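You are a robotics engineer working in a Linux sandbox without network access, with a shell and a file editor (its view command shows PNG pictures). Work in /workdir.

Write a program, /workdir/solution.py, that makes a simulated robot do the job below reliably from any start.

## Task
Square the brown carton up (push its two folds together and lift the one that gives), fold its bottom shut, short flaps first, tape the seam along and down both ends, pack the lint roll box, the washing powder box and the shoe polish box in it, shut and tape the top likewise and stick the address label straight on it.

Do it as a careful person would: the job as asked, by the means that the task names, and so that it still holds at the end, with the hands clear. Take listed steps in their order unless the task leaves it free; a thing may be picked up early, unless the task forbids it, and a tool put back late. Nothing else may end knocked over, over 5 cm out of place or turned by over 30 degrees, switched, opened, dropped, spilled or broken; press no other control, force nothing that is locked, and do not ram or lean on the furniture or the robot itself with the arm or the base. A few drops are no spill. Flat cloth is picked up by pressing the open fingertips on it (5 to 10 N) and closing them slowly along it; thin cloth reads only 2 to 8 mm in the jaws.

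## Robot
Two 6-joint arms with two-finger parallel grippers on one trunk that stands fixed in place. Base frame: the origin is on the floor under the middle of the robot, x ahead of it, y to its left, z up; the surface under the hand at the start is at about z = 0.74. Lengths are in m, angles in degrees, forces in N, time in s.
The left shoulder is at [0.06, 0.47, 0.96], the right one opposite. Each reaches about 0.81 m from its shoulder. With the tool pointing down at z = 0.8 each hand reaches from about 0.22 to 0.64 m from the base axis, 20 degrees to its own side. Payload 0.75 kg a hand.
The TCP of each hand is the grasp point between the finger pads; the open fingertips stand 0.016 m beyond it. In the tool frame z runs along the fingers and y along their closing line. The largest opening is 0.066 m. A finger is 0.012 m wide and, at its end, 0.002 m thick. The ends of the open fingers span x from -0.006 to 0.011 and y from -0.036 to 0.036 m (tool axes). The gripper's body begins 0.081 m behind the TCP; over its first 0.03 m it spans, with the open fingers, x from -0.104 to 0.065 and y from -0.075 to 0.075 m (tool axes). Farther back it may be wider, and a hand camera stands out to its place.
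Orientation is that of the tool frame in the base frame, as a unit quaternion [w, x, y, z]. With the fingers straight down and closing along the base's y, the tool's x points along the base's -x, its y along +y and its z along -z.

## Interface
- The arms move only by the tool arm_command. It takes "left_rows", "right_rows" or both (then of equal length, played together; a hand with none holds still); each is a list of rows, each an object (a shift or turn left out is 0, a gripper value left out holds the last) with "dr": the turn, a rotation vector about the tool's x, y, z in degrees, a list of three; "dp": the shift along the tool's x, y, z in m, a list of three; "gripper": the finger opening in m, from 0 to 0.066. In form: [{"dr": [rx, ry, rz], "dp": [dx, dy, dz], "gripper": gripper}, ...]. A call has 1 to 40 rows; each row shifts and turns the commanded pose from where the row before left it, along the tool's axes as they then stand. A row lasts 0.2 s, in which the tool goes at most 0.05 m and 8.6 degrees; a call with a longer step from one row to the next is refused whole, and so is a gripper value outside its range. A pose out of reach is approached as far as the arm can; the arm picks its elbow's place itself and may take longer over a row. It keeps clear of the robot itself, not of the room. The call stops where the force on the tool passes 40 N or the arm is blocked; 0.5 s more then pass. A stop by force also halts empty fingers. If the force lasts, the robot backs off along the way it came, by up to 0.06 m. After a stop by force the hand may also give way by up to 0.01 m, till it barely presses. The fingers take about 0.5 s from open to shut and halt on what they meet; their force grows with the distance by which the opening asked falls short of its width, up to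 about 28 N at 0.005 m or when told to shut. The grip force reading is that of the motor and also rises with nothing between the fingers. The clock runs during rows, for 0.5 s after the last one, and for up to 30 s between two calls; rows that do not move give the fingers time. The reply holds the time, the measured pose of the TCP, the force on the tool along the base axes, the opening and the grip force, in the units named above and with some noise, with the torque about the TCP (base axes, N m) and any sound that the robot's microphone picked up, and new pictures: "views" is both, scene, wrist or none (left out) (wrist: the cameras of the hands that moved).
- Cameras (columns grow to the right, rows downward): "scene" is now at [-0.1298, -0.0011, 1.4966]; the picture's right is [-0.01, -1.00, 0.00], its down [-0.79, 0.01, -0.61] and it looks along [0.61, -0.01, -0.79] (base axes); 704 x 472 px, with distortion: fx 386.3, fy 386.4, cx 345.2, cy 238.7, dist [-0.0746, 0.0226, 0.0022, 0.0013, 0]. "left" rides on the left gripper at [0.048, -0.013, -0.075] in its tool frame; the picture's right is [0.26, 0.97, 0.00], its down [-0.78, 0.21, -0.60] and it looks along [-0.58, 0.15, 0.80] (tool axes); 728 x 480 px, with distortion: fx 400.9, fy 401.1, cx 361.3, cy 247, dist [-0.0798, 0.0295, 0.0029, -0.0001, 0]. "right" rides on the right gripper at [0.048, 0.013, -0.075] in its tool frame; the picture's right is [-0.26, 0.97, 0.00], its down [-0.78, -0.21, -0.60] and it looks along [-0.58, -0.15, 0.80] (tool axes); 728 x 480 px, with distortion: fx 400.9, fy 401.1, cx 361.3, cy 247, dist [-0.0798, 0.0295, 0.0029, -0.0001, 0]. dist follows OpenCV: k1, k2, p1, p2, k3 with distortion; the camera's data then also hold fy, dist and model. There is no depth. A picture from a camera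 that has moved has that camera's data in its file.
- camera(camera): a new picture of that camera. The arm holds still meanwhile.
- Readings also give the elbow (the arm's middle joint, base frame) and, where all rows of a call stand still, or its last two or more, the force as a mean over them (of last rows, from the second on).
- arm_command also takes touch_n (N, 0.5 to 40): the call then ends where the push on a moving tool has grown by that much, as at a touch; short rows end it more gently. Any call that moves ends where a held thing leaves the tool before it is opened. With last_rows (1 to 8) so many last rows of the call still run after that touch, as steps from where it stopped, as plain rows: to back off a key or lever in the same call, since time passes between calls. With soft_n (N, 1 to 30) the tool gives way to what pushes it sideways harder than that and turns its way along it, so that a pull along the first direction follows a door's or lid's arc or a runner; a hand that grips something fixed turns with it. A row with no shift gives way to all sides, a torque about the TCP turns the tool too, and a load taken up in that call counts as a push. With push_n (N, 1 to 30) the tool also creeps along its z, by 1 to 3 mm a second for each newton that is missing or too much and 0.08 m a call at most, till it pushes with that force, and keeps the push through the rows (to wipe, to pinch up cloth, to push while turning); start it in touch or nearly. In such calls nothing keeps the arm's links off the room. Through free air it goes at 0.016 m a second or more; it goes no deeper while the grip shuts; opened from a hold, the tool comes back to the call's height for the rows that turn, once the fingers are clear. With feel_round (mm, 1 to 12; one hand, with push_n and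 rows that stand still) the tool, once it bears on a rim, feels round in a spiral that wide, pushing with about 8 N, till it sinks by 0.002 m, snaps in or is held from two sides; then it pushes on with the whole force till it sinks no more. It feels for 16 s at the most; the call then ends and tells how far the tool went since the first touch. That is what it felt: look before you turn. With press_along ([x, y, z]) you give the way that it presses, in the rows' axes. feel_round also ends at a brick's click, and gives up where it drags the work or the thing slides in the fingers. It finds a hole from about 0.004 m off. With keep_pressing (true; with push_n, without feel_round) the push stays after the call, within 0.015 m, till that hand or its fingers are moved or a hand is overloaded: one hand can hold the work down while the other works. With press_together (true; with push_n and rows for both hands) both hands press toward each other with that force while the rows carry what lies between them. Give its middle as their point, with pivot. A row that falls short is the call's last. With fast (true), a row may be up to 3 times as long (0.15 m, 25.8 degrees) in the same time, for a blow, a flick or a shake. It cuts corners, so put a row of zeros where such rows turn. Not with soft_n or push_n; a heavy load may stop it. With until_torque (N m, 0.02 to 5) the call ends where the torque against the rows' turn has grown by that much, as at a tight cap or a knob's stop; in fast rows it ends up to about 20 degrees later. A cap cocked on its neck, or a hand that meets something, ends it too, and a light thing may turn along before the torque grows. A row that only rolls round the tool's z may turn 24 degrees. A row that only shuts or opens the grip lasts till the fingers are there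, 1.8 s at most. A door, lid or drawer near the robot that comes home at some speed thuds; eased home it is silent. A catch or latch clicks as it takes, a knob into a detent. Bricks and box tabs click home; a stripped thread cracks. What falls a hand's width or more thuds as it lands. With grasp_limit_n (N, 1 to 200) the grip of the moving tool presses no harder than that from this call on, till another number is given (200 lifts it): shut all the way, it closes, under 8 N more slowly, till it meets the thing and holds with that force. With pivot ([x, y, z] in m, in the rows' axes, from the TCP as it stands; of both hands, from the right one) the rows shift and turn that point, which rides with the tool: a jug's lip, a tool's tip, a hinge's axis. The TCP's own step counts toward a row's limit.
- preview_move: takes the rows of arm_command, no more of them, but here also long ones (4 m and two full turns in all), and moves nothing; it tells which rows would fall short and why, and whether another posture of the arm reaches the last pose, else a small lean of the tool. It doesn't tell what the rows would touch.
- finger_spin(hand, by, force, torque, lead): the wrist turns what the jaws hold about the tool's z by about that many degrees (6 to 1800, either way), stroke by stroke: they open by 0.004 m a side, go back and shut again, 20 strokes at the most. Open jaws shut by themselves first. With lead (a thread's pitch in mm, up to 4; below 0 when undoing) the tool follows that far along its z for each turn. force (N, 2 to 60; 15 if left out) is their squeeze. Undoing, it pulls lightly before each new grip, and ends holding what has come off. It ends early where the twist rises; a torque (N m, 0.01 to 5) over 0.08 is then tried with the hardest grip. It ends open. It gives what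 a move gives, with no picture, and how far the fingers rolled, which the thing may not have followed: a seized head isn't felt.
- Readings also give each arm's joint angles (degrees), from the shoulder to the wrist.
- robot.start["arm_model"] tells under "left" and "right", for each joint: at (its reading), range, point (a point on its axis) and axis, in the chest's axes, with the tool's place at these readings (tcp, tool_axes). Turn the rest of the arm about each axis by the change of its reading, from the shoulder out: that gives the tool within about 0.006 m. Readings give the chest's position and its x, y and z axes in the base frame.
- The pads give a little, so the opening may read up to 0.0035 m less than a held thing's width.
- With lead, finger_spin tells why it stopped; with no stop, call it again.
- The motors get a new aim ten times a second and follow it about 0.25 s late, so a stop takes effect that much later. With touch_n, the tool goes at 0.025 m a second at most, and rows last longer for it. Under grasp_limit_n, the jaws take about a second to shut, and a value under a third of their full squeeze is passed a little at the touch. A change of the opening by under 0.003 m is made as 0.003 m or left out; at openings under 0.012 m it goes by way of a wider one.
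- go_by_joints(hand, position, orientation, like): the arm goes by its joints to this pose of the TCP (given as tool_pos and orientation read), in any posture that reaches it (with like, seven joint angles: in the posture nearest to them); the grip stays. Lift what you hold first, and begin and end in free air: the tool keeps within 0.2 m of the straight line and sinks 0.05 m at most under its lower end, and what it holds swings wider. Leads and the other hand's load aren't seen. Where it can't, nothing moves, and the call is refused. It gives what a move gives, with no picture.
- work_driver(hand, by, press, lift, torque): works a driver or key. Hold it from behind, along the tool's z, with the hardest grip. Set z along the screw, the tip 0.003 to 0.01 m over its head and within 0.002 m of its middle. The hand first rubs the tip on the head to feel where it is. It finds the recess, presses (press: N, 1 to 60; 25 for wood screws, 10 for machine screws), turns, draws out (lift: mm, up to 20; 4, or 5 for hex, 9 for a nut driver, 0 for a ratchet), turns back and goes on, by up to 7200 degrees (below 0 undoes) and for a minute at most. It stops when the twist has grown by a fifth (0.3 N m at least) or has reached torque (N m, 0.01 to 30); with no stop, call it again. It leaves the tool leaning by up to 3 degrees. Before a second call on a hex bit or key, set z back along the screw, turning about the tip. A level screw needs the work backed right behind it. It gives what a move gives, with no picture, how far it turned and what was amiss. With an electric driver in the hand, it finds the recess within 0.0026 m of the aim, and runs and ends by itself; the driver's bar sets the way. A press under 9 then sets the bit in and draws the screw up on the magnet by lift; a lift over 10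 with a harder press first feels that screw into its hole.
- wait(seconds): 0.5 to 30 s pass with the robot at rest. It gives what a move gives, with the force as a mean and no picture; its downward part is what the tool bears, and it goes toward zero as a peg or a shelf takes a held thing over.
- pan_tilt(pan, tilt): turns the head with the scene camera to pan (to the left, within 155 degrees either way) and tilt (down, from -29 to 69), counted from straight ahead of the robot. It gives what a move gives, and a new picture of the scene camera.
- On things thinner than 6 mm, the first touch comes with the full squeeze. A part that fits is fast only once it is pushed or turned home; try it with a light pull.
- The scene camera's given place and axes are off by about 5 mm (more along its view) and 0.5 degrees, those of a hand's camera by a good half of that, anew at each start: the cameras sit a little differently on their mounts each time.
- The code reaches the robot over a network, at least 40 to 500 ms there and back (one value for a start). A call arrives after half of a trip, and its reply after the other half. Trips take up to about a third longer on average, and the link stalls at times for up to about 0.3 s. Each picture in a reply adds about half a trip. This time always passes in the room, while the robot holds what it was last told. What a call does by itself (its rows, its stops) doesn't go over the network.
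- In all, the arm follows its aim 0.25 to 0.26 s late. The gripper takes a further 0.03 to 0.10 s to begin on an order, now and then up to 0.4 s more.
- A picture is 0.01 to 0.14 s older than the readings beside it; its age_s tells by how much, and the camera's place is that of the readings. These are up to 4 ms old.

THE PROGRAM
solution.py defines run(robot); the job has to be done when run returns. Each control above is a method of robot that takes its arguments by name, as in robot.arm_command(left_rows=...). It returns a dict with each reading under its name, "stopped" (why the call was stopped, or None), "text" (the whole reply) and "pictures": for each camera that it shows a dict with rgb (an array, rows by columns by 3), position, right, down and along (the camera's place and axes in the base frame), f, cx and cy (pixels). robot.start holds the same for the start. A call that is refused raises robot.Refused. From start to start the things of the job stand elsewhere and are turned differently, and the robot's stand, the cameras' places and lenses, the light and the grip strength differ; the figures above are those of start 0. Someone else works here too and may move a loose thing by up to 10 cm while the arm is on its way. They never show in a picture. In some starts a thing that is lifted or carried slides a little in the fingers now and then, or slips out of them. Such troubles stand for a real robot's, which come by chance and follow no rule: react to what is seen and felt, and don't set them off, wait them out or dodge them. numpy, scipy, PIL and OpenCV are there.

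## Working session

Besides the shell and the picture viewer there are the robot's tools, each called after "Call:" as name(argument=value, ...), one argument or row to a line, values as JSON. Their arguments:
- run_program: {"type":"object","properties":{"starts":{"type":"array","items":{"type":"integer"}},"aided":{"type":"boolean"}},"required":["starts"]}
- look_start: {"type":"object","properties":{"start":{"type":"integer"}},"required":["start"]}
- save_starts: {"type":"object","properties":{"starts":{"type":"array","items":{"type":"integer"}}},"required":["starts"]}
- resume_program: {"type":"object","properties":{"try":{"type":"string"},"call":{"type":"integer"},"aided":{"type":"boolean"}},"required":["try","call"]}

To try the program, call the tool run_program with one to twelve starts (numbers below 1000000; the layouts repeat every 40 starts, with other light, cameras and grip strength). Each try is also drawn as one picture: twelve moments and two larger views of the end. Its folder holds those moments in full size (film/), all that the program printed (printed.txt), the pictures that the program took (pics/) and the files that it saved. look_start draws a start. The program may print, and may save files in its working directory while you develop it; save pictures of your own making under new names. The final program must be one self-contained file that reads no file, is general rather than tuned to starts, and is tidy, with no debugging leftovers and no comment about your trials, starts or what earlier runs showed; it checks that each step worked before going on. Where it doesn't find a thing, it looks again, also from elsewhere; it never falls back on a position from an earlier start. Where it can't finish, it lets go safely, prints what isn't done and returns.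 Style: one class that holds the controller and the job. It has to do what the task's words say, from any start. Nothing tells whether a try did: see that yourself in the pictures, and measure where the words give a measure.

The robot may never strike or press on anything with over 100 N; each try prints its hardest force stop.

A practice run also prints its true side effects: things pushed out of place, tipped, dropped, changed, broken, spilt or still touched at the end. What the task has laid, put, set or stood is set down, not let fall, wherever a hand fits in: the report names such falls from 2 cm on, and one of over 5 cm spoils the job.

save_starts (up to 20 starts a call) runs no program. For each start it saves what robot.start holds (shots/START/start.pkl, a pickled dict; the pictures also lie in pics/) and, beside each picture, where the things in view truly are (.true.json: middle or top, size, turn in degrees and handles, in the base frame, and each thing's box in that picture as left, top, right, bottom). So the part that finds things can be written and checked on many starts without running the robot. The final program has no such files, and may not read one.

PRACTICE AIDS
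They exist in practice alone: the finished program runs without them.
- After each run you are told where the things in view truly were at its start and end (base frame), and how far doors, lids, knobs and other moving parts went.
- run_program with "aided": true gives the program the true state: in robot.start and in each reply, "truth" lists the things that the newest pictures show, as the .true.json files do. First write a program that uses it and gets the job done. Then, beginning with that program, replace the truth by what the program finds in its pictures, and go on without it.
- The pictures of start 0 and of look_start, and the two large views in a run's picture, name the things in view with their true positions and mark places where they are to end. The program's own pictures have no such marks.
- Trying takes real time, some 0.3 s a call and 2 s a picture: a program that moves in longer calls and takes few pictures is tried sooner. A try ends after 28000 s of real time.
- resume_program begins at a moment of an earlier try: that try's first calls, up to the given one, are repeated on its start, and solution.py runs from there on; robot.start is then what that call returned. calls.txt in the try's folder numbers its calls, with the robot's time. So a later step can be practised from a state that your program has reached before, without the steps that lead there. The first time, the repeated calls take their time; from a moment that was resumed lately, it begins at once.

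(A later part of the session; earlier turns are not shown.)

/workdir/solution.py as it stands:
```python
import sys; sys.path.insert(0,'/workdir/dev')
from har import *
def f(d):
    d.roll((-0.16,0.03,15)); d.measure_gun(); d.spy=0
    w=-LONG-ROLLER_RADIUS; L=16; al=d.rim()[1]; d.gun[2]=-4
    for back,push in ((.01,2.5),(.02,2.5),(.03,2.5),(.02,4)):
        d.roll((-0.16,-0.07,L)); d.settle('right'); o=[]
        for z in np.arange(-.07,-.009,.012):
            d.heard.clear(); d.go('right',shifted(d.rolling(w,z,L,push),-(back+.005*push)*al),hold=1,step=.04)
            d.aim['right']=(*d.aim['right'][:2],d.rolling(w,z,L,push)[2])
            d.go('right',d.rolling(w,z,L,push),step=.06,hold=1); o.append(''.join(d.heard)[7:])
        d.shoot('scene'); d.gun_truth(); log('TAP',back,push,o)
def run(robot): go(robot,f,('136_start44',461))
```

```bash
cd /workdir && wc -l src/*.py && cat src/i_tape.py
```

```text
   354 src/a_head.py
   191 src/b_see.py
   121 src/c_things.py
   299 src/d_ctrl.py
    82 src/e_look.py
   167 src/f_boxes.py
   167 src/g_square.py
   195 src/h_flaps.py
   224 src/i_tape.py
   198 src/j_pack.py
    97 src/k_label.py
    51 src/l_job.py
  2146 total

    # Taping

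    def gun_path(self, place, slip=0.0):
        """Waypoints that take the lying gun by its handle and raise it about its nose, so that it swings down in the jaws."""
        nose = vec(*place[:2], TABLE + 0.029) + turn(Z, place[2]) @ (GRIP + 0.195 * X)

        def raised(angle, side, yaw, slew):
            axes = turn(Z, place[2] + slew * angle / 56)
            return at(nose + axes @ vec(-cos(angle), 0, sin(angle)) * (0.195 - slip), axes @ turn(Z, yaw)
                      @ turn(X, side * (1 - angle / 56)) @ turn(Y, 15 - 0.35 * angle) @ DOWN @ turn(Z, 180), NONE)

        arcs = [[raised(angle, *(way * vec(*choice))) for angle in (0, 14, 28, 42, 56)]
                for choice in ((0, 0, 0), (0, 0, 12), (3, 2, 14), (6, 3, 16)) for way in (1, -1)]
        back = -0.04 * heading(place[2])
        return self.easiest("right", [[shifted(arc[0], 0.08 * Z), *arc, shifted(arc[-1], 0.12 * Z + back)] for arc in arcs], 0.3)

    def hold_gun(self, pose):
        self.gun = vec(*pose)
        origin, axes = gun_in_hand(self.gun)
        self.held["right"], self.payload["right"] = placed(GUN_SPHERES, (origin, axes)), (4.0, origin + axes @ vec(0.02, -0.01, 0))

    def dangling(self, pitch):
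        """The waypoint at which the gun hangs beside the carton, in line with the seam."""
        return at(vec(0.45, -0.45, 1.1), sloping(heading(self.carton[2] - 90), pitch), NONE)

    def measure_gun(self):
        """Finds how the gun sits in the jaws; false if it isn't there."""
        place, axes, _ = self.pose("right")

        def model(p):
            origin, turned = gun_in_hand(p)
            return gun_shape(place + axes @ origin, axes @ turned)

        views = [self.look(head=(-15, 45)), self.look("left")]
        views[1]["arms"][0] = self.spheres("left", self.joints("left"), OPEN + 0.02)
        pose, quality = max((fit(views, model, (self.gun[0] + swing, 0, 0, self.gun[3], 0), (5, 3, 3, 0.008, 0.003), "gun")
                             for swing in (0, -8, 8)), key=lambda found: found[1])
        log("gun", pose, quality); self.gun_truth()
        if quality > 0.2:
            self.hold_gun(pose)
        return quality > 0.2

    def take_gun(self):
        for _ in range(4):
            self.approach("right", self.gun_path(self.things["gun"]), 0.055)
            if self.refine("gun", "right", "scene"):
                path = self.gun_path(self.things["gun"])
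                if not self.trace("right", [self.aim["right"], *path], self.aim_joints["right"]):
                    self.approach("right", path)
                self.go("right", shifted(path[1], 0.04 * Z))
                self.settle("right")
                self.pinch("right", path[1:2], 15)
                self.hold_gun((25, 0, 0, 0, 0)); self.peek_gun()
                if self.go("right", *path[2:], step=0.015) and self.width("right") > 0.015:
                    self.set_grip("right", 0); self.peek_gun()
                    self.forget("gun")
                    return self.approach("right", [self.dangling(90), self.dangling(-12)])
                self.gun = None
                self.let_go("right", 0.055)
            self.rest("right")
            place = self.find_gun(self.look(head=(-20, 48)))
            if place is not None:
                self.note("gun", place)
        raise Failed("the tape gun can't be picked up")

    def aim_gun(self):
        """Lets the gun swing in the eased jaws to where the arm can lead it along the whole seam, and brings it to the far end."""
        pitch = 48
        for _ in range(3):
            self.go("right", self.dangling(55))
            self.set_grip("right", 0, 11)
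            for tilt in (-12, pitch, 38):
                self.go("right", self.dangling(tilt), angle=3, hold=2); self.peek_gun()
            self.set_grip("right", 0)
            self.hold_gun((53, 0, 0, -0.014, 0))
            self.go("right", shifted(self.rolling(-0.16, 0.035, 0), -0.03 * self.rim()[2]), hold=2)
            if not self.measure_gun():
                raise Failed("the tape gun is not in the hand")
            if abs(self.gun[0] - 53) < 7:
                return
            pitch += np.clip(self.gun[0] - 53, -12, 12)
        raise Failed("the gun doesn't swing into line")

    def put_gun_back(self):
        place = self.things["gun"]
        path = self.gun_path(place, self.gun[3])[::-1]
        self.go("right", self.dangling(40), self.dangling(90))
        self.hold_gun((22, *self.gun[1:]))
        self.approach("right", path)
        self.go("right", *path[1:-1], step=0.012, hold=1); self.peek('red tape gun')
        self.let_go("right", 0.055, 0.09 * Z)
        self.note("gun", place)
        self.gun = None

    def rolling(self, s, z, lean, push=0.0, press=0.0):
        """The waypoint with the roller's axis at s along the seam and z over it, and the gun leaning back.

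        A push along the seam turns the gun a little in the jaws."""
        middle, along, right = self.rim()
        origin, axes = gun_in_hand(self.gun + vec(0, np.clip(np.interp(lean, (0, 20), (2, 0)) - 1.5 * push, -8, 8), 0, 0, 0))
        return at(middle + s * along + z * Z, frame(heading(self.carton[2] + 90), x=along * sin(lean) - Z * cos(lean)) @ axes.T,
                  origin + axes @ ROLLER, push * along - press * Z)

    def roll(self, *stages):
        """Runs the roller through stages; true if tape was heard to come off the roll."""
        self.heard.clear()
        self.go("right", *(self.rolling(*stage) for stage in stages), step=0.008, angle=3, hold=1)
        self.peek_gun()
        return "rip" in "".join(self.heard)

    def roller_lead(self):
        """How far the roller has run ahead of its aim, as it does when it loses what it bears on."""
        origin, axes = gun_in_hand(self.gun)
        roller = origin + axes @ ROLLER
        lead = self.point("right", roller) - self.aim["right"][0] - self.aim["right"][1] @ roller
        log("lead", lead @ self.rim()[1], lead[2])
        return lead

    def steadying(self):
        """Waypoints on which the left hand holds the carton down beside the seam."""
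        middle, along, right = self.rim()
        hold = at(middle + 0.04 * along - 0.055 * right, sloping(heading(self.carton[2] + 124), 42), vec(0.011, 0, 0.016), -19 * Z)
        return [shifted(hold, 0.04 * Z), shifted(hold, NONE), hold]

    def tape_far_end(self):
        """Sticks the tape's end to the far wall and rolls it up over the edge."""
        wall, along = -LONG - ROLLER_RADIUS, self.rim()[1]
        self.roll((-0.16, TAIL, 18))
        self.settle("right")
        for push in (4.8, 5.4, 6.6):
            self.roll((wall - 0.005, TAIL, 18), (wall, TAIL, 18, push))
            wall += np.clip(self.roller_lead() @ along, -0.008, 0.008)
            if self.roll((wall, TAIL, 18, push), (wall, -0.016, 18, push), (wall, -0.009, 18, 3.6)):
                break
        else:
            raise Failed("the tape doesn't take on the far end")
        on_wall = self.roller_lead()
        for z in (0.006, 0.012, 0.018, 0.024):
            self.roll((wall, z, 18, 3.2))
            if (self.roller_lead() - on_wall) @ along > 0.013:
                break
        for s, rise in ((-0.088, 0.01), (-0.08, 0.016), (-0.072, 0.024)):
            self.roll((s - 0.006, z + rise, 18), (s, ON_TOP, 18, 0.5, 1), (s, ON_TOP, 18, 0.5, 8))
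            lead = self.roller_lead()
            if min(lead @ along, lead[2]) > -0.01:
                return
            self.roll((wall, z + rise, 18))
        raise Failed("the roller doesn't get onto the carton")

    def tape_near_end(self):
        """Rolls the tape over the near edge and down the wall, and tips the gun so that its blade cuts it."""
        wall, sink = LONG + ROLLER_RADIUS, np.clip(self.roller_lead()[2], -0.012, 0.004)
        below, tail = sink - 0.028, sink + TAIL - 0.002
        for s in wall + np.arange(-1, 4) * 0.008:
            self.roll((s, ON_TOP + sink, -46, 0, 5))
            if self.roller_lead()[2] < -0.007:
                break
        lean = next((lean for lean in (-67, -65, -63, -61) if any(self.room("right", path, ignore=["carton"]).min() > 0.01 for path in self.trace(
            "right", [self.rolling(s + 0.014, below, lean), self.rolling(wall, tail, lean, -4.8)]))), -59)
        self.roll((s + 0.014, sink - 0.008, -50), (s + 0.014, below, lean))
        self.roll((wall, below, lean, -4.8))
        self.roll((wall, tail, lean, -4.8))
        self.roll((wall + 0.05, tail + 0.006, -32))
        self.go("right", *(self.rolling(*stage) for stage in ((wall + 0.05, 0.04, -32), (0, 0.07, 0), (-0.17, 0.04, 5))))

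    def lay_tape(self):
        """Lays one strip up the far end, along the seam and down the near end."""
        self.carton_stayed(0.03)
        self.roll((-0.16, 0.03, 15))
        self.measure_gun()
        self.tape_far_end()
        self.roll((-0.035, ON_TOP, 18, 0.5, 8.5)); self.mark("half")
        self.measure_gun()
        self.lift_off("left", 0.04)
        path = self.steadying()
        self.approach("left", path, 0)
        self.go("left", *path[1:], step=0.008)
        self.roll((0, ON_TOP, 4, 0.5, 8.5), (0.04, ON_TOP, -13, 0.5, 8), (0.08, ON_TOP, -33, 0.5, 7), (0.105, ON_TOP, -45, 0.5, 6.5)); self.mark("edge")
        self.tape_near_end()
        self.lift_off("left")

    def tape_share(self, view, first, last, offsets):
        """The share of a line along the seam or down an end where tape shows, against the bare card on both sides."""
        right = self.rim()[2]

        def tint(offset):
            return sample(view["colour"], project(view, np.linspace(first, last, 20) + offset * right))[:, :2].sum(1)

        return np.mean(np.max([tint(offset) for offset in offsets], 0) - np.median([tint(-0.058), tint(0.058)]) > 0.18)

    def taped(self):
        """Whether the flaps stay shut and tape shows all along the seam and down both ends."""
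        self.rest(*HANDS)
        view, fits = self.look(), []
        for angle in (90, 50):
            self.carton[6:] = angle
            fits.append(self.fit_carton(view, search=not fits or fits[0][1] < 0.25))
        self.carton = best_fit(fits, -1)
        self.find_carton()
        if self.carton[6] < 90:
            return False
        (middle, along, _), near, out = self.rim(), self.look(), heading(self.carton[2] + 165)
        self.approach("right", [at(middle - LONG * along + 0.1 * out + 0.01 * Z, frame(-0.2 * out - Z, x=out))], OPEN)
        shares = [self.tape_share(near, middle - 0.104 * along, middle + 0.104 * along, [offset]) for offset in (-0.005, 0.005)]
        shares += [self.tape_share(view, edge - 0.008 * Z, edge - 0.036 * Z, (-0.015, 0, 0.015))
                   for view, edge in ((near, middle + LONG * along), (self.look("right"), middle - LONG * along))]
        log("tape", np.array(shares))
        return min(shares) > 0.85

    def tape(self):
        for attempt in range(3):
            if attempt:
                if np.any(np.abs(self.carton[:3] - self.shutting_place()) > (0.025, 0.025, 6)):
                    self.lift_across(self.shutting_place())
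                    self.find_carton()
                self.hold_shut()
            self.take_gun()
            self.aim_gun(); self.mark("ready")
            self.lay_tape()
            self.put_gun_back()
            if self.taped():
                return
        raise Failed("the tape doesn't cover the seam and both ends")
```

```bash
cd /workdir && cat src/c_things.py && cat src/l_job.py
```

```text
# The things: sizes in m. The gun's axes are x toward its nose, y to the side that trails, z toward its hub.
GOODS = {"lint roll box": ("green", vec(0.105, 0.047, 0.047)), "washing powder box": ("blue", vec(0.085, 0.052, 0.04)),
         "shoe polish box": ("red", vec(0.08, 0.045, 0.036))}
LONG, SHORT, WALL, FLAP, FLOOR = 0.1135, 0.0785, 0.051, 0.075, 0.007
NEAR, FAR, RIGHT, LEFT = range(4)
SQUEEZE, LEANS, PACKING_LEANS = 6, (10, 25, -10, 33, 40, -25, 48, 55, -40), (10, 20)
FLAT = vec(0.372, 0.25)
LABEL, LABEL_HEIGHT = vec(0.114, 0.076), 0.075
ROLL, ROLLER, HANDLE = vec(0.0325, 0.01, 0.001), vec(0.141, -0.051, 0.001), vec(-0.091, -0.017, 0.002)
GRIP, ROLLER_RADIUS, ON_TOP, TAIL = vec(-0.066, -0.018, -0.003), 0.0125, 0.0115, -0.052
GUN_SPHERES = np.r_[[(*(ROLL + 0.03 * heading(a)), 0.027) for a in range(0, 360, 45)],
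                    rod(ROLLER - 0.018 * Z, ROLLER + 0.018 * Z, 0.014, 3), rod((-0.15, -0.017, 0), (0.11, -0.03, 0), 0.016, 8)]
SHAPES = {"gun": (((0.13, 0.024, 0.044), HANDLE), ((0.106, 0.06, 0.06), ROLL), ((0.06, 0.106, 0.06), ROLL),
                  ((0.085, 0.085, 0.06), ROLL), ((0.08, 0.06, 0.056), (0.115, -0.035))),
          "label": (((0.145, 0.12, 0.076), (0.0145, 0)),), "flat": (((*FLAT, 0.011), NONE),),
          **{name: ((size, NONE),) for name, (_, size) in GOODS.items()}}

# Where both arms reach the carton best: x, y and the heading of its seam, for standing it up, shutting and packing it.
STANDING, PACKING = vec(0.34, -0.08, 95), vec(0.335, 0.0, 90)
SHUTTING = np.linspace((0.39, -0.14, 136), (0.385, -0.08, 141.5), 7)


def blocks(name, place):
    return [on_table(place, size, offset) for size, offset in SHAPES[name]]


def box_model(size):
    def model(p):
        faces = cuboid(vec(p[0], p[1], TABLE + size[2] / 2), turn(Z, p[2]), size / 2)
        return faces, rims(faces)
    return model


def flat_model(p):
    """The flat carton from above: p is its middle and the heading toward its left fold."""
    along, across, centre = heading(p[2]), heading(p[2] - 90), vec(p[0], p[1], TABLE + 0.011)
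    faces = [quad(centre + along * s + across * t, along * length, across * width)
             for s, length in ((0.111, 0.075), (-0.075, 0.111)) for t, width in ((-0.088, 0.037), (0, 0.051), (0.088, 0.037))]
    return faces, rims(faces)


def tube_model(p):
    """The opened carton on its side: p is the middle of its lower wall, its heading and the angle at its left fold."""
    along, across = heading(p[2]), heading(p[2] - 90)
    long, short = along * 0.112, (Z * sin(p[3]) - along * cos(p[3])) * 0.0765
    centre = vec(p[0], p[1], TABLE + 0.003) + short
    faces = [quad(centre + s * out + across * t, side, across * width) for out, side in ((short, long), (long, short))
             for s in (-1, 1) for t, width in ((-0.088, 0.037), (0, 0.051), (0.088, 0.037))]
    return faces, rims(faces)


def hanging_label(tip, yaw):
    """The label in the fingertips: p is its slip along and across, its turn and its droop."""
    def model(p):
        along, across = heading(yaw + p[2]), heading(yaw + p[2] + 90)
        start, faces = tip + turn(Z, yaw) @ vec(p[0], p[1], 0) - 0.017 * (along - 0.2 * Z), []
        for share in (0.15, 0.75, 1, 1.05):
            half = (along * cos(12 + share * p[3]) - Z * sin(12 + share * p[3])) * LABEL[0] / 8
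            faces.append(quad(start + half, half, across * LABEL[1] / 2))
            start = start + 2 * half
        edges = rims(faces)
        middles = edges.mean(1)
        return faces, edges[(np.linalg.norm(middles[:, None] - middles, axis=2) < 1e-6).sum(1) == 1]
    return model


def label_model(p, height=LABEL_HEIGHT):
    """The label lying flat: p is its middle and the heading from its free end to its other."""
    face = quad(vec(p[0], p[1], TABLE + height), heading(p[2]) * LABEL[0] / 2, heading(p[2] + 90) * LABEL[1] / 2)
    return [face], rims([face])


def gun_shape(origin, axes):
    top, bottom = disc(ROLL + 0.0235 * Z, np.eye(3), 0.053), disc(ROLL - 0.0235 * Z, np.eye(3), 0.053)
    handle = cuboid(HANDLE, np.eye(3), (0.063, 0.0105, 0.013))
    tape = [np.array([a - 0.0235 * Z, b - 0.0235 * Z, b + 0.0235 * Z, a + 0.0235 * Z])
            for a, b in ((vec(0.076, 0.04, 0.001), vec(0.124, -0.059, 0.001)),
                         (vec(0.124, -0.059, 0.001), ROLLER + vec(0.008, -0.012, 0)))]
    faces = [top, bottom] + handle + tape + [np.array([top[i - 1], top[i], bottom[i], bottom[i - 1]]) for i in range(16)]
    edges = np.r_[rims([top, bottom, disc(ROLL + 0.0235 * Z, np.eye(3), 0.037)] + handle),
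                  [face[pair] for face in tape for pair in ([0, 1], [2, 3])]]
    return [origin + face @ axes.T for face in faces], origin + edges @ axes.T


def gun_model(p):
    return gun_shape(vec(p[0], p[1], TABLE + 0.029), turn(Z, p[2]))


def gun_in_hand(p):
    """The gun's origin and axes in the tool's: p is its swing, lean and twist in the jaws and its slip along x and z."""
    axes = (turn(Z, p[1]) @ turn(X, p[2]) @ turn(Y, p[0] - 90) @ DOWN @ turn(Z, 180)).T
    return -axes @ (GRIP + vec(p[3], 0, p[4])), axes


def carton_faces(centre, along, across, up, upper, lower):
    """The walls and flaps. Flap angles go by side: ahead along, back along, ahead across, back across."""
    faces = []
    for k, (out, edge, hinge) in enumerate(((along * LONG, across * SHORT, WALL - 0.003),
                                            (-along * LONG, across * SHORT, WALL - 0.003),
                                            (across * SHORT, along * LONG, WALL), (-across * SHORT, along * LONG, WALL))):
        inward = unit(np.cross(up, edge))
        inward *= -np.sign(inward @ out)
        faces.append(quad(centre + out, edge, up * hinge))
        for way, angle in ((up, upper[k]), (-up, lower[k])):
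            flap = (way * cos(angle) + inward * sin(angle)) * (FLAP + 0.003 * sin(angle)**2) / 2
            faces.append(quad(centre + out + way * hinge + flap, edge * (0.96 if k < 2 else 0.995), flap))
    return faces


def carton_model(height, lower):
    """The standing carton: p is its middle, heading, skew and the angles of its upper flaps."""
    def model(p):
        faces = carton_faces(vec(p[0], p[1], height), heading(p[2]), heading(p[2] + 90 + p[3]), Z, p[4:], [lower] * 4)
        return faces, rims(faces)
    return model


MODELS = {"gun": (gun_model, "gun", 0.2), "label": (label_model, "white", 0.3), "flat": (flat_model, "card", 0.12),
          **{name: (box_model(size), colour, 0.35) for name, (colour, size) in GOODS.items()}}

    # The job

    def shut(self):
        self.carry_carton(self.shutting_place()); self.mark("carried")
        self.fold_flaps()

    def fill(self):
        self.bend_left_flap(0, -80); self.mark("splayed")
        self.pack()
        self.close_ranks(); self.mark("packed")
        self.bend_left_flap(-50, -3)

    def survey(self):
        self.calibrate()
        self.locate("gun", "label", "flat", *GOODS); self.check()
        self.forget("unseen")

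    def withdraw(self, hand):
        """Sets down what the hand still carries and takes it clear."""
        if hand == "right" and self.gun is not None:
            self.shift(hand, 0.1 * Z)
            self.put_gun_back()
        elif hand in self.way_back:
            self.approach(hand, self.way_back[hand])
            self.go(hand, *self.way_back[hand], step=0.008)
            self.let_go(hand)
        elif self.room(hand, [self.joints(hand)])[0] < 0.02:
            self.let_go(hand, away=NONE)
            self.shift(hand, 0.04 * (Z - self.aim[hand][1][:, 2]))
        self.rest(hand)

    def work(self):
        steps_left = [("find the things", self.survey), ("square the carton up", self.square_up), ("stand it up", self.stand_up),
                      ("fold the bottom", self.shut), ("tape the bottom", self.tape), ("turn it over", self.turn_over),
                      ("pack the boxes", self.fill), ("fold the top", self.shut), ("tape the top", self.tape),
                      ("stick the label on", self.stick_label)]; self.skip(steps_left)
        try:
            while steps_left:
                steps_left[0][1]()
                steps_left.pop(0); self.stage()
            self.rest(*HANDS)
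        except (Failed, self.robot.Refused) as trouble:
            print(f"Stopped: {trouble}. Not done: " + ", ".join(name for name, _ in steps_left)); self.trace_back()
            for hand in reversed(HANDS):
                with contextlib.suppress(Failed, self.robot.Refused):
                    self.withdraw(hand)


def run(robot):
    Packer(robot).work()
```

```bash
cd /workdir && cat src/d_ctrl.py && cat dev/full.sh dev/x.sh dev/g.sh dev/build.sh
```

```text
class Packer:
    """The controller of the two arms, and the job."""

    def __init__(self, robot):
        self.robot, self.reading, self.heard = robot, robot.start, []
        self.error = {camera: np.zeros(12) for camera in HANDS + ("scene",)}
        self.opening = {hand: OPEN for hand in HANDS}
        self.held = {hand: np.zeros((0, 4)) for hand in HANDS}
        self.payload = {hand: (0.0, NONE) for hand in HANDS}
        self.aim, self.aim_joints, self.sent, self.trim, self.drag = {}, {}, {}, {}, {}
        self.obstacles = {"platform": block((-0.117, 0, 0.79), 0, (0.6, 1.3, 0.086)),
                          "leaflets": block((0.96, 0, 0.85), 0, (0.4, 2, 0.3)),
                          "other work": block((0.6, 0.7, 0.78), 0, (0.56, 0.6, 0.1)),
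                          "head": block((-0.25, 0, 1.3), 0, (0.3, 0.16, 0.9))}
        self.wood, self.things, self.way_back = {}, {}, {}
        self.carton = self.height = self.lower = self.gun = None
        for hand in HANDS:
            self.adopt(hand)

    # Readings

    def call(self, control, **arguments):
        reply = getattr(self.robot, control)(**arguments)
        if "left_tool_pos" in reply:
            self.reading = reply
        self.heard += [line for line in reply["text"].split("\n") if line.startswith("heard")]
        return reply

    def read_pose(self, hand):
        w, x, y, z = self.reading[hand + "_orientation"]
        return np.array(self.reading[hand + "_tool_pos"]), Rotation.from_quat([x, y, z, w]).as_matrix()

    def joints(self, hand):
        """The true joint angles; the finer reading of the tool's pose sharpens them."""
        q = np.delete(self.reading[hand + "_joint angles"], 2)
        (place, axes), model = self.read_pose(hand), forward(hand, q)
        q = q + self.joint_change(hand, q, place - model[0], to_vector(axes @ model[1].T))
        return q + self.error[hand][:6]

    def joint_change(self, hand, q, shift, twist):
        scale = vec(1, 1, 1, 0.2, 0.2, 0.2)
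        slopes = jacobian(hand, q) * scale[:, None]
        return np.linalg.solve(slopes.T @ slopes + 4e-4 * np.eye(6), slopes.T @ (np.r_[np.degrees(shift), twist] * scale))

    def pose(self, hand):
        return at(*forward(hand, self.joints(hand))[:2], NONE)

    def point(self, hand, tool_point=TIP):
        place, axes, _ = self.pose(hand)
        return place + axes @ tool_point

    def width(self, hand):
        return self.reading[hand + "_width"]

    def adopt(self, hand):
        """Takes the hand's present pose as its aim, as the robot does after a stop."""
        self.aim_joints[hand], self.aim[hand], self.sent[hand] = self.joints(hand), self.pose(hand), self.read_pose(hand)
        self.trim[hand], self.drag[hand] = np.zeros(6), np.zeros(6)

    def shoot(self, camera, head=None):
        """A picture with its camera's pose as read; head is the pan and tilt for the scene camera."""
        if head is None or np.abs(np.subtract(self.reading["head pan, tilt"], head)).max() < 1:
            picture = self.call("camera", camera=camera)["pictures"][camera]
        else:
            picture = self.call("pan_tilt", pan=float(head[0]), tilt=float(head[1]))["pictures"][camera]
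        shot = {key: picture[key] for key in ("f", "fy", "cx", "cy", "dist")}
        shot.update(camera=camera, rgb=np.ascontiguousarray(picture["rgb"], np.uint8), place=np.array(picture["position"]),
                    axes=frame(np.array(picture["along"]), x=np.array(picture["right"])),
                    arms=[self.spheres(hand, self.joints(hand)) for hand in HANDS])
        if camera in HANDS:
            shot["q"] = self.joints(camera) - self.error[camera][:6]
        return shot

    # Room for the arms

    def spheres(self, hand, q, opening=None):
        """The hand, what it holds, the forearm and the upper arm (last twelve rows)."""
        tcp, axes, elbow, wrist = forward(hand, q)
        tool = np.r_[hand_spheres(self.opening[hand] if opening is None else opening), self.held[hand]]
        return np.r_[placed(tool, (tcp, axes)), rod(wrist, elbow, 0.042, 7), rod(elbow, shoulder(hand), 0.045, 5)]

    def room(self, hand, path, opening=None, ignore=(), extra=(), fingers=True, partner=True):
        """The least distance from anything at each posture of a path."""
        boxes = [box for name, box in self.obstacles.items() if not name.startswith(tuple(ignore))] + list(extra)
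        others = rod(shoulder(hand), shoulder(hand) - 0.12 * Z, 0.08, 3)
        if partner:
            others = np.r_[others, self.spheres(OTHER[hand], self.aim_joints[OTHER[hand]])]
        gaps = []
        for q in path:
            body = self.spheres(hand, q, opening)[0 if fingers else 10:]
            gap = min(gap_between(body[:-8], others), gap_between(body[:-13], body[-4:]),
                      (body[:, 2] - body[:, 3]).min() - TABLE, *(gap_to(body[:-2], box) for box in boxes))
            gaps.append(min(gap, gap_between(body, others[3:])) if partner else gap)
        return np.array(gaps)

    def trace(self, hand, waypoints, start=None):
        """Joint paths along waypoints that keep within the joints' ranges, for each bend of the wrist."""
        dense = [waypoints[0]]
        for a, b in zip(waypoints, waypoints[1:]):
            count = steps(a, b, 0.03, 12)
            dense += [between(a, b, (i + 1) / count) for i in range(count)]
        paths = []
        for q in inverse(hand, dense[0]) if start is None else [start]:
            path = []
            for waypoint in dense:
                last, q = q, nearest(hand, waypoint, q)
                if q is None or margin(q - self.error[hand][:6]) < 2 or np.abs(q - last).max() > 50:
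                    break
                path.append(q)
            else:
                paths.append(np.array(path))
        return paths

    def ease(self, hand, path):
        """How well a joint path keeps from the joints' ends, a straight wrist and a stretched elbow; 1 at best."""
        return min(1, min(map(margin, path)) / 15, np.abs(path[:, 4]).min() / 25, (path[:, 2].min() - 20) / 25)

    def workable(self, hand, waypoints, least=0.004, **options):
        return any(self.ease(hand, path) > 0.15 and self.room(hand, path, partner=False, **options).min() > least
                   for path in self.trace(hand, waypoints))

    def easiest(self, hand, choices, enough=0.6):
        """The first list of waypoints that the arm follows with enough ease, or else the one with the most."""
        return max(choices, key=lambda waypoints: min(enough, max((self.ease(hand, path) for path in self.trace(hand, waypoints)), default=-9)))

    def route(self, hand, goal):
        """Postures that lead through free air to the goal."""
        start, random = self.aim_joints[hand], np.random.default_rng(0)
        ends = self.room(hand, [start, goal]) - 0.004

        def free(a, b):
            path = np.linspace(a, b, int(np.abs(b - a).max() / 4) + 2)
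            need = np.minimum(ends[0] + 0.001 * np.abs(path - start).max(1), ends[1] + 0.001 * np.abs(path - goal).max(1))
            return all(self.room(hand, [path[i]])[0] >= min(need[i], 0.03) for i in random.permutation(len(path)))

        if free(start, goal):
            return [goal]
        trees = [[start]], [[goal]]
        for attempt in range(3000):
            near, far = trees[attempt % 2], trees[1 - attempt % 2]
            branch = near[random.integers(len(near)) if attempt > 150 else 0]
            via = branch[-1] + random.random() * (far[0][0] - branch[-1]) * (attempt % 3 > 0)
            via = via + random.normal(size=6) * vec(15, 15, 15, 25, 20, 25) * min(2, 0.4 + attempt / 100)
            if margin(via) < 8 or via[2] < 20 or not free(branch[-1], via):
                continue
            near.append(branch + [via])
            for other in sorted(far, key=lambda b: np.abs(b[-1] - via).sum())[:2] + far[:1]:
                if free(via, other[-1]):
                    way = near[-1] + other[::-1]
                    return (way[::-1] if attempt % 2 else way)[1:]
        raise Failed(f"the {hand} arm finds no free way")

    # Motion

    def command(self, hand, q, load):
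        """The pose to ask for, so that the soft joints come to q and the tool exerts the load."""
        self.drag[hand] = np.clip(self.drag[hand] + (q - self.aim_joints[hand]) / 0.5, -1, 1)
        self.aim_joints[hand] = q
        weight, centre = self.payload[hand]
        load = load + np.r_[weight * Z, np.cross(forward(hand, q)[1] @ centre, weight * Z)]
        ask = (q - self.error[hand][:6] + SAG * own_weight(hand, q) + FRICTION * self.drag[hand] + self.trim[hand]
               + jacobian(hand, q).T @ load / STIFFNESS)
        return forward(hand, np.clip(ask, LIMITS[:, 0] + 0.3, LIMITS[:, 1] - 0.3))[:2]

    def play(self, poses, grip, **options):
        """Sends the hands through lists of commanded poses; false if the robot stopped short."""
        rows = {hand: [] for hand in poses}
        for goals in zip(*poses.values()):
            legs = {hand: (at(*self.sent[hand], NONE), at(*goal, NONE)) for hand, goal in zip(poses, goals)}
            count = max(steps(a, b, 0.048, 8.3) for a, b in legs.values())
            for (hand, (a, b)), i in itertools.product(legs.items(), range(count)):
                (place, axes), self.sent[hand] = self.sent[hand], between(a, b, (i + 1) / count)[:2]
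                rows[hand].append({"dp": (axes.T @ (self.sent[hand][0] - place)).tolist(),
                                   "dr": to_vector(axes.T @ self.sent[hand][1]).tolist(),
                                   **({"gripper": float(grip[hand])} if hand in grip else {})})
        self.opening.update(grip)
        for first in range(0, len(rows[next(iter(rows))]), 40):
            reply = self.call("arm_command", **{hand + "_rows": rows[hand][first:first + 40] for hand in rows}, **options)
            if reply["stopped"] or "out of reach" in reply["text"]:
                for hand in rows:
                    self.adopt(hand)
                return False
        return True

    def move(self, paths, step=0.02, angle=6, grip=None, hold=0, **options):
        """Moves the hands together along equally long lists of waypoints, by so much a row."""
        aims = {hand: [(self.aim[hand], self.aim_joints[hand])] for hand in paths}
        for goals in zip(*paths.values()):
            legs = {hand: (aims[hand][-1][0], goal) for hand, goal in zip(paths, goals)}
            count = max(max(steps(a, b, step, angle), int(np.linalg.norm(b[2][:3] - a[2][:3]) / 3)) for a, b in legs.values())
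            for (hand, (a, b)), i in itertools.product(legs.items(), range(count)):
                waypoint = between(a, b, (i + 1) / count)
                q = nearest(hand, waypoint, aims[hand][-1][1], -0.008)
                if q is None or margin(q - self.error[hand][:6]) < -3:
                    raise Failed(f"the {hand} arm can't follow its path")
                aims[hand].append((waypoint, q))
        poses = {}
        for hand, path in aims.items():
            poses[hand] = [self.command(hand, q, waypoint[2]) for waypoint, q in path[1:]]
            poses[hand] += poses[hand][-1:] * hold
            self.aim[hand] = path[-1][0]
        return self.play(poses, grip or {}, **options)

    def go(self, hand, *waypoints, grip=None, **options):
        return self.move({hand: waypoints}, grip=None if grip is None else {hand: grip}, **options)

    def shift(self, hand, by, **options):
        return self.go(hand, shifted(self.aim[hand], by), **options)

    def set_grip(self, hand, opening, force=200):
        return self.go(hand, self.aim[hand], grip=opening, hold=3 if force == 200 else 6, grasp_limit_n=force)

    def settle(self, *hands, within=0.002, but=(), rounds=4):
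        """Trims the command till the fingertips are at their aim, except along the given directions."""
        for _ in range(rounds):
            astray = {}
            for hand in hands:
                place, axes, _ = self.pose(hand)
                miss, twist = self.aim[hand][0] - place, to_vector(self.aim[hand][1] @ axes.T)
                for direction in but:
                    miss, twist = miss - direction * (direction @ miss), NONE
                if np.linalg.norm(miss) > within or np.linalg.norm(twist) > 600 * within:
                    self.trim[hand] = np.clip(self.trim[hand] + 0.8 * self.joint_change(
                        hand, self.aim_joints[hand], miss, twist), -4, 4)
                    astray[hand] = [self.aim[hand]]
            if not astray or not self.move(astray, hold=1):
                return

    def jump(self, hand, q):
        """Goes to a posture nearby by the joints, which also ties the rows' commanded pose down anew."""
        self.trim[hand] = np.zeros(6)
        place, axes = self.sent[hand] = self.command(hand, q, np.zeros(6))
        self.aim[hand] = at(*forward(hand, q)[:2], NONE)
        x, y, z, w = Rotation.from_matrix(axes).as_quat().tolist()
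        try:
            stopped = self.call("go_by_joints", hand=hand, position=place.tolist(), orientation=[w, x, y, z],
                                like=np.insert(q - self.error[hand][:6], 2, 0).tolist())["stopped"]
        except self.robot.Refused:
            stopped = True
        if stopped:
            self.adopt(hand)
        return not stopped

    def swing(self, hand, goal):
        """Turns the joints evenly to a posture. Rows leave the bend of a straight wrist open, so it passes that by the joints."""
        def rest_of_way():
            return np.linspace(self.aim_joints[hand], goal, int(np.abs(goal - self.aim_joints[hand]).max() / 6) + 2)

        if np.abs(rest_of_way()[:, 4]).min() < 15 and all(self.jump(hand, q) for q in rest_of_way()[:0:-10][::-1]):
            return True
        return (self.play({hand: [self.command(hand, q, np.zeros(6)) for q in rest_of_way()[1:]]}, {})
                and np.abs(self.joints(hand) - goal).max() < 40)

    def travel(self, hand, goal, grip=None):
        """Takes the arm through free air to a posture."""
        if grip is not None and grip != self.opening[hand]:
            self.set_grip(hand, grip)
        for _ in range(4):
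            if all(self.swing(hand, via) for via in self.route(hand, goal)):
                self.jump(hand, goal)
                if np.abs(self.joints(hand) - goal).max() < 15:
                    return
            log("astray", self.joints(hand), goal)
            self.adopt(hand)
        raise Failed(f"the {hand} arm is held up on its way")

    def approach(self, hand, waypoints, grip=None):
        """Travels to the first waypoint, in the posture in which the arm can best follow them all."""
        paths = self.trace(hand, waypoints)
        if not paths:
            raise Failed(f"the {hand} arm can't reach its work")
        best = max(paths, key=lambda path: self.ease(hand, path) - np.abs(path[0] - self.aim_joints[hand]).sum() / 1500)
        self.travel(hand, best[0], grip)

    def rest(self, *hands):
        for hand in hands:
            if np.abs(self.aim_joints[hand] - REST).max() > 1:
                self.travel(hand, REST)

    def calibrate(self):
        """Finds the offsets of the joints and camera mounts from pictures taken in many postures."""
        self.obstacles["unseen"] = block((0.5, 0, 0.78), 0, (0.7, 1.4, 0.1))
        self.rest(*HANDS)
        shots = [self.shoot("scene", head) for head in ((15, 50), (-15, 50), (0, 55))]
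        for hand in HANDS:
            for q in SURVEY:
                self.travel(hand, q)
                shots.append(self.shoot(hand))
            self.rest(hand)
        self.error, counts = adjust_bundle(shots)
        if counts[:2].min() < 100 or counts[2] < 20:
            raise Failed("the cameras could not be calibrated")
        for hand in HANDS:
            self.aim_joints[hand] = self.aim_joints[hand] + self.error[hand][:6]
            self.aim[hand] = at(*forward(hand, self.aim_joints[hand])[:2], NONE)
        for camera, error in self.error.items():
            self.wood[camera] = wood_colour([corrected(shot, error) for shot in shots if shot["camera"] == camera])
#!/bin/bash
cd /workdir; dev/build.sh; cat > solution.py <<P
import sys; sys.path.insert(0,'/workdir/dev')
from har import *
def f(d):
    ${2:-pass}
    d.work()
def run(robot): go(robot,f,${1:-None})
P
#!/bin/bash
# x.sh "('RUN',call)" < body : experiment wrapper
cd /workdir; dev/build.sh; { echo "import sys; sys.path.insert(0,'/workdir/dev')"; echo "from har import *"; echo "def f(d):"; sed 's/^/    /'; echo "def run(robot): go(robot,f,$1)"; } > solution.py
#!/bin/bash
/workdir/dev/l.sh $1 $2 $3 170 | sed -E 's/C \[[^]]*\] -?[0-9]+ (90|0|None)//; s/grip //; s/T gun //; s/w0\.0/w/; s/ e \[.*//; s/  +/ /g; s/lean/l/; s/play/p/; s/heard: //' | awk '/^#[0-9]+ sw/{printf "\n"} {printf "%s | ",$0}'; echo
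#!/bin/bash
cd /workdir; cat src/[a-z]_*.py > dev/job.py
python - <<'P'
import re
H=r'(log|self\.(peek|peek_gun|mark|say|gun_truth|check|skip|stage|trace_back))\('
o=[re.sub(r'; '+H+'.*','',l) for l in open('/workdir/dev/job.py') if not re.match(r'\s*'+H,l)]
open('/workdir/dev/final.py','w').write(''.join(o)); compile(''.join(o),'final','exec')
P
```

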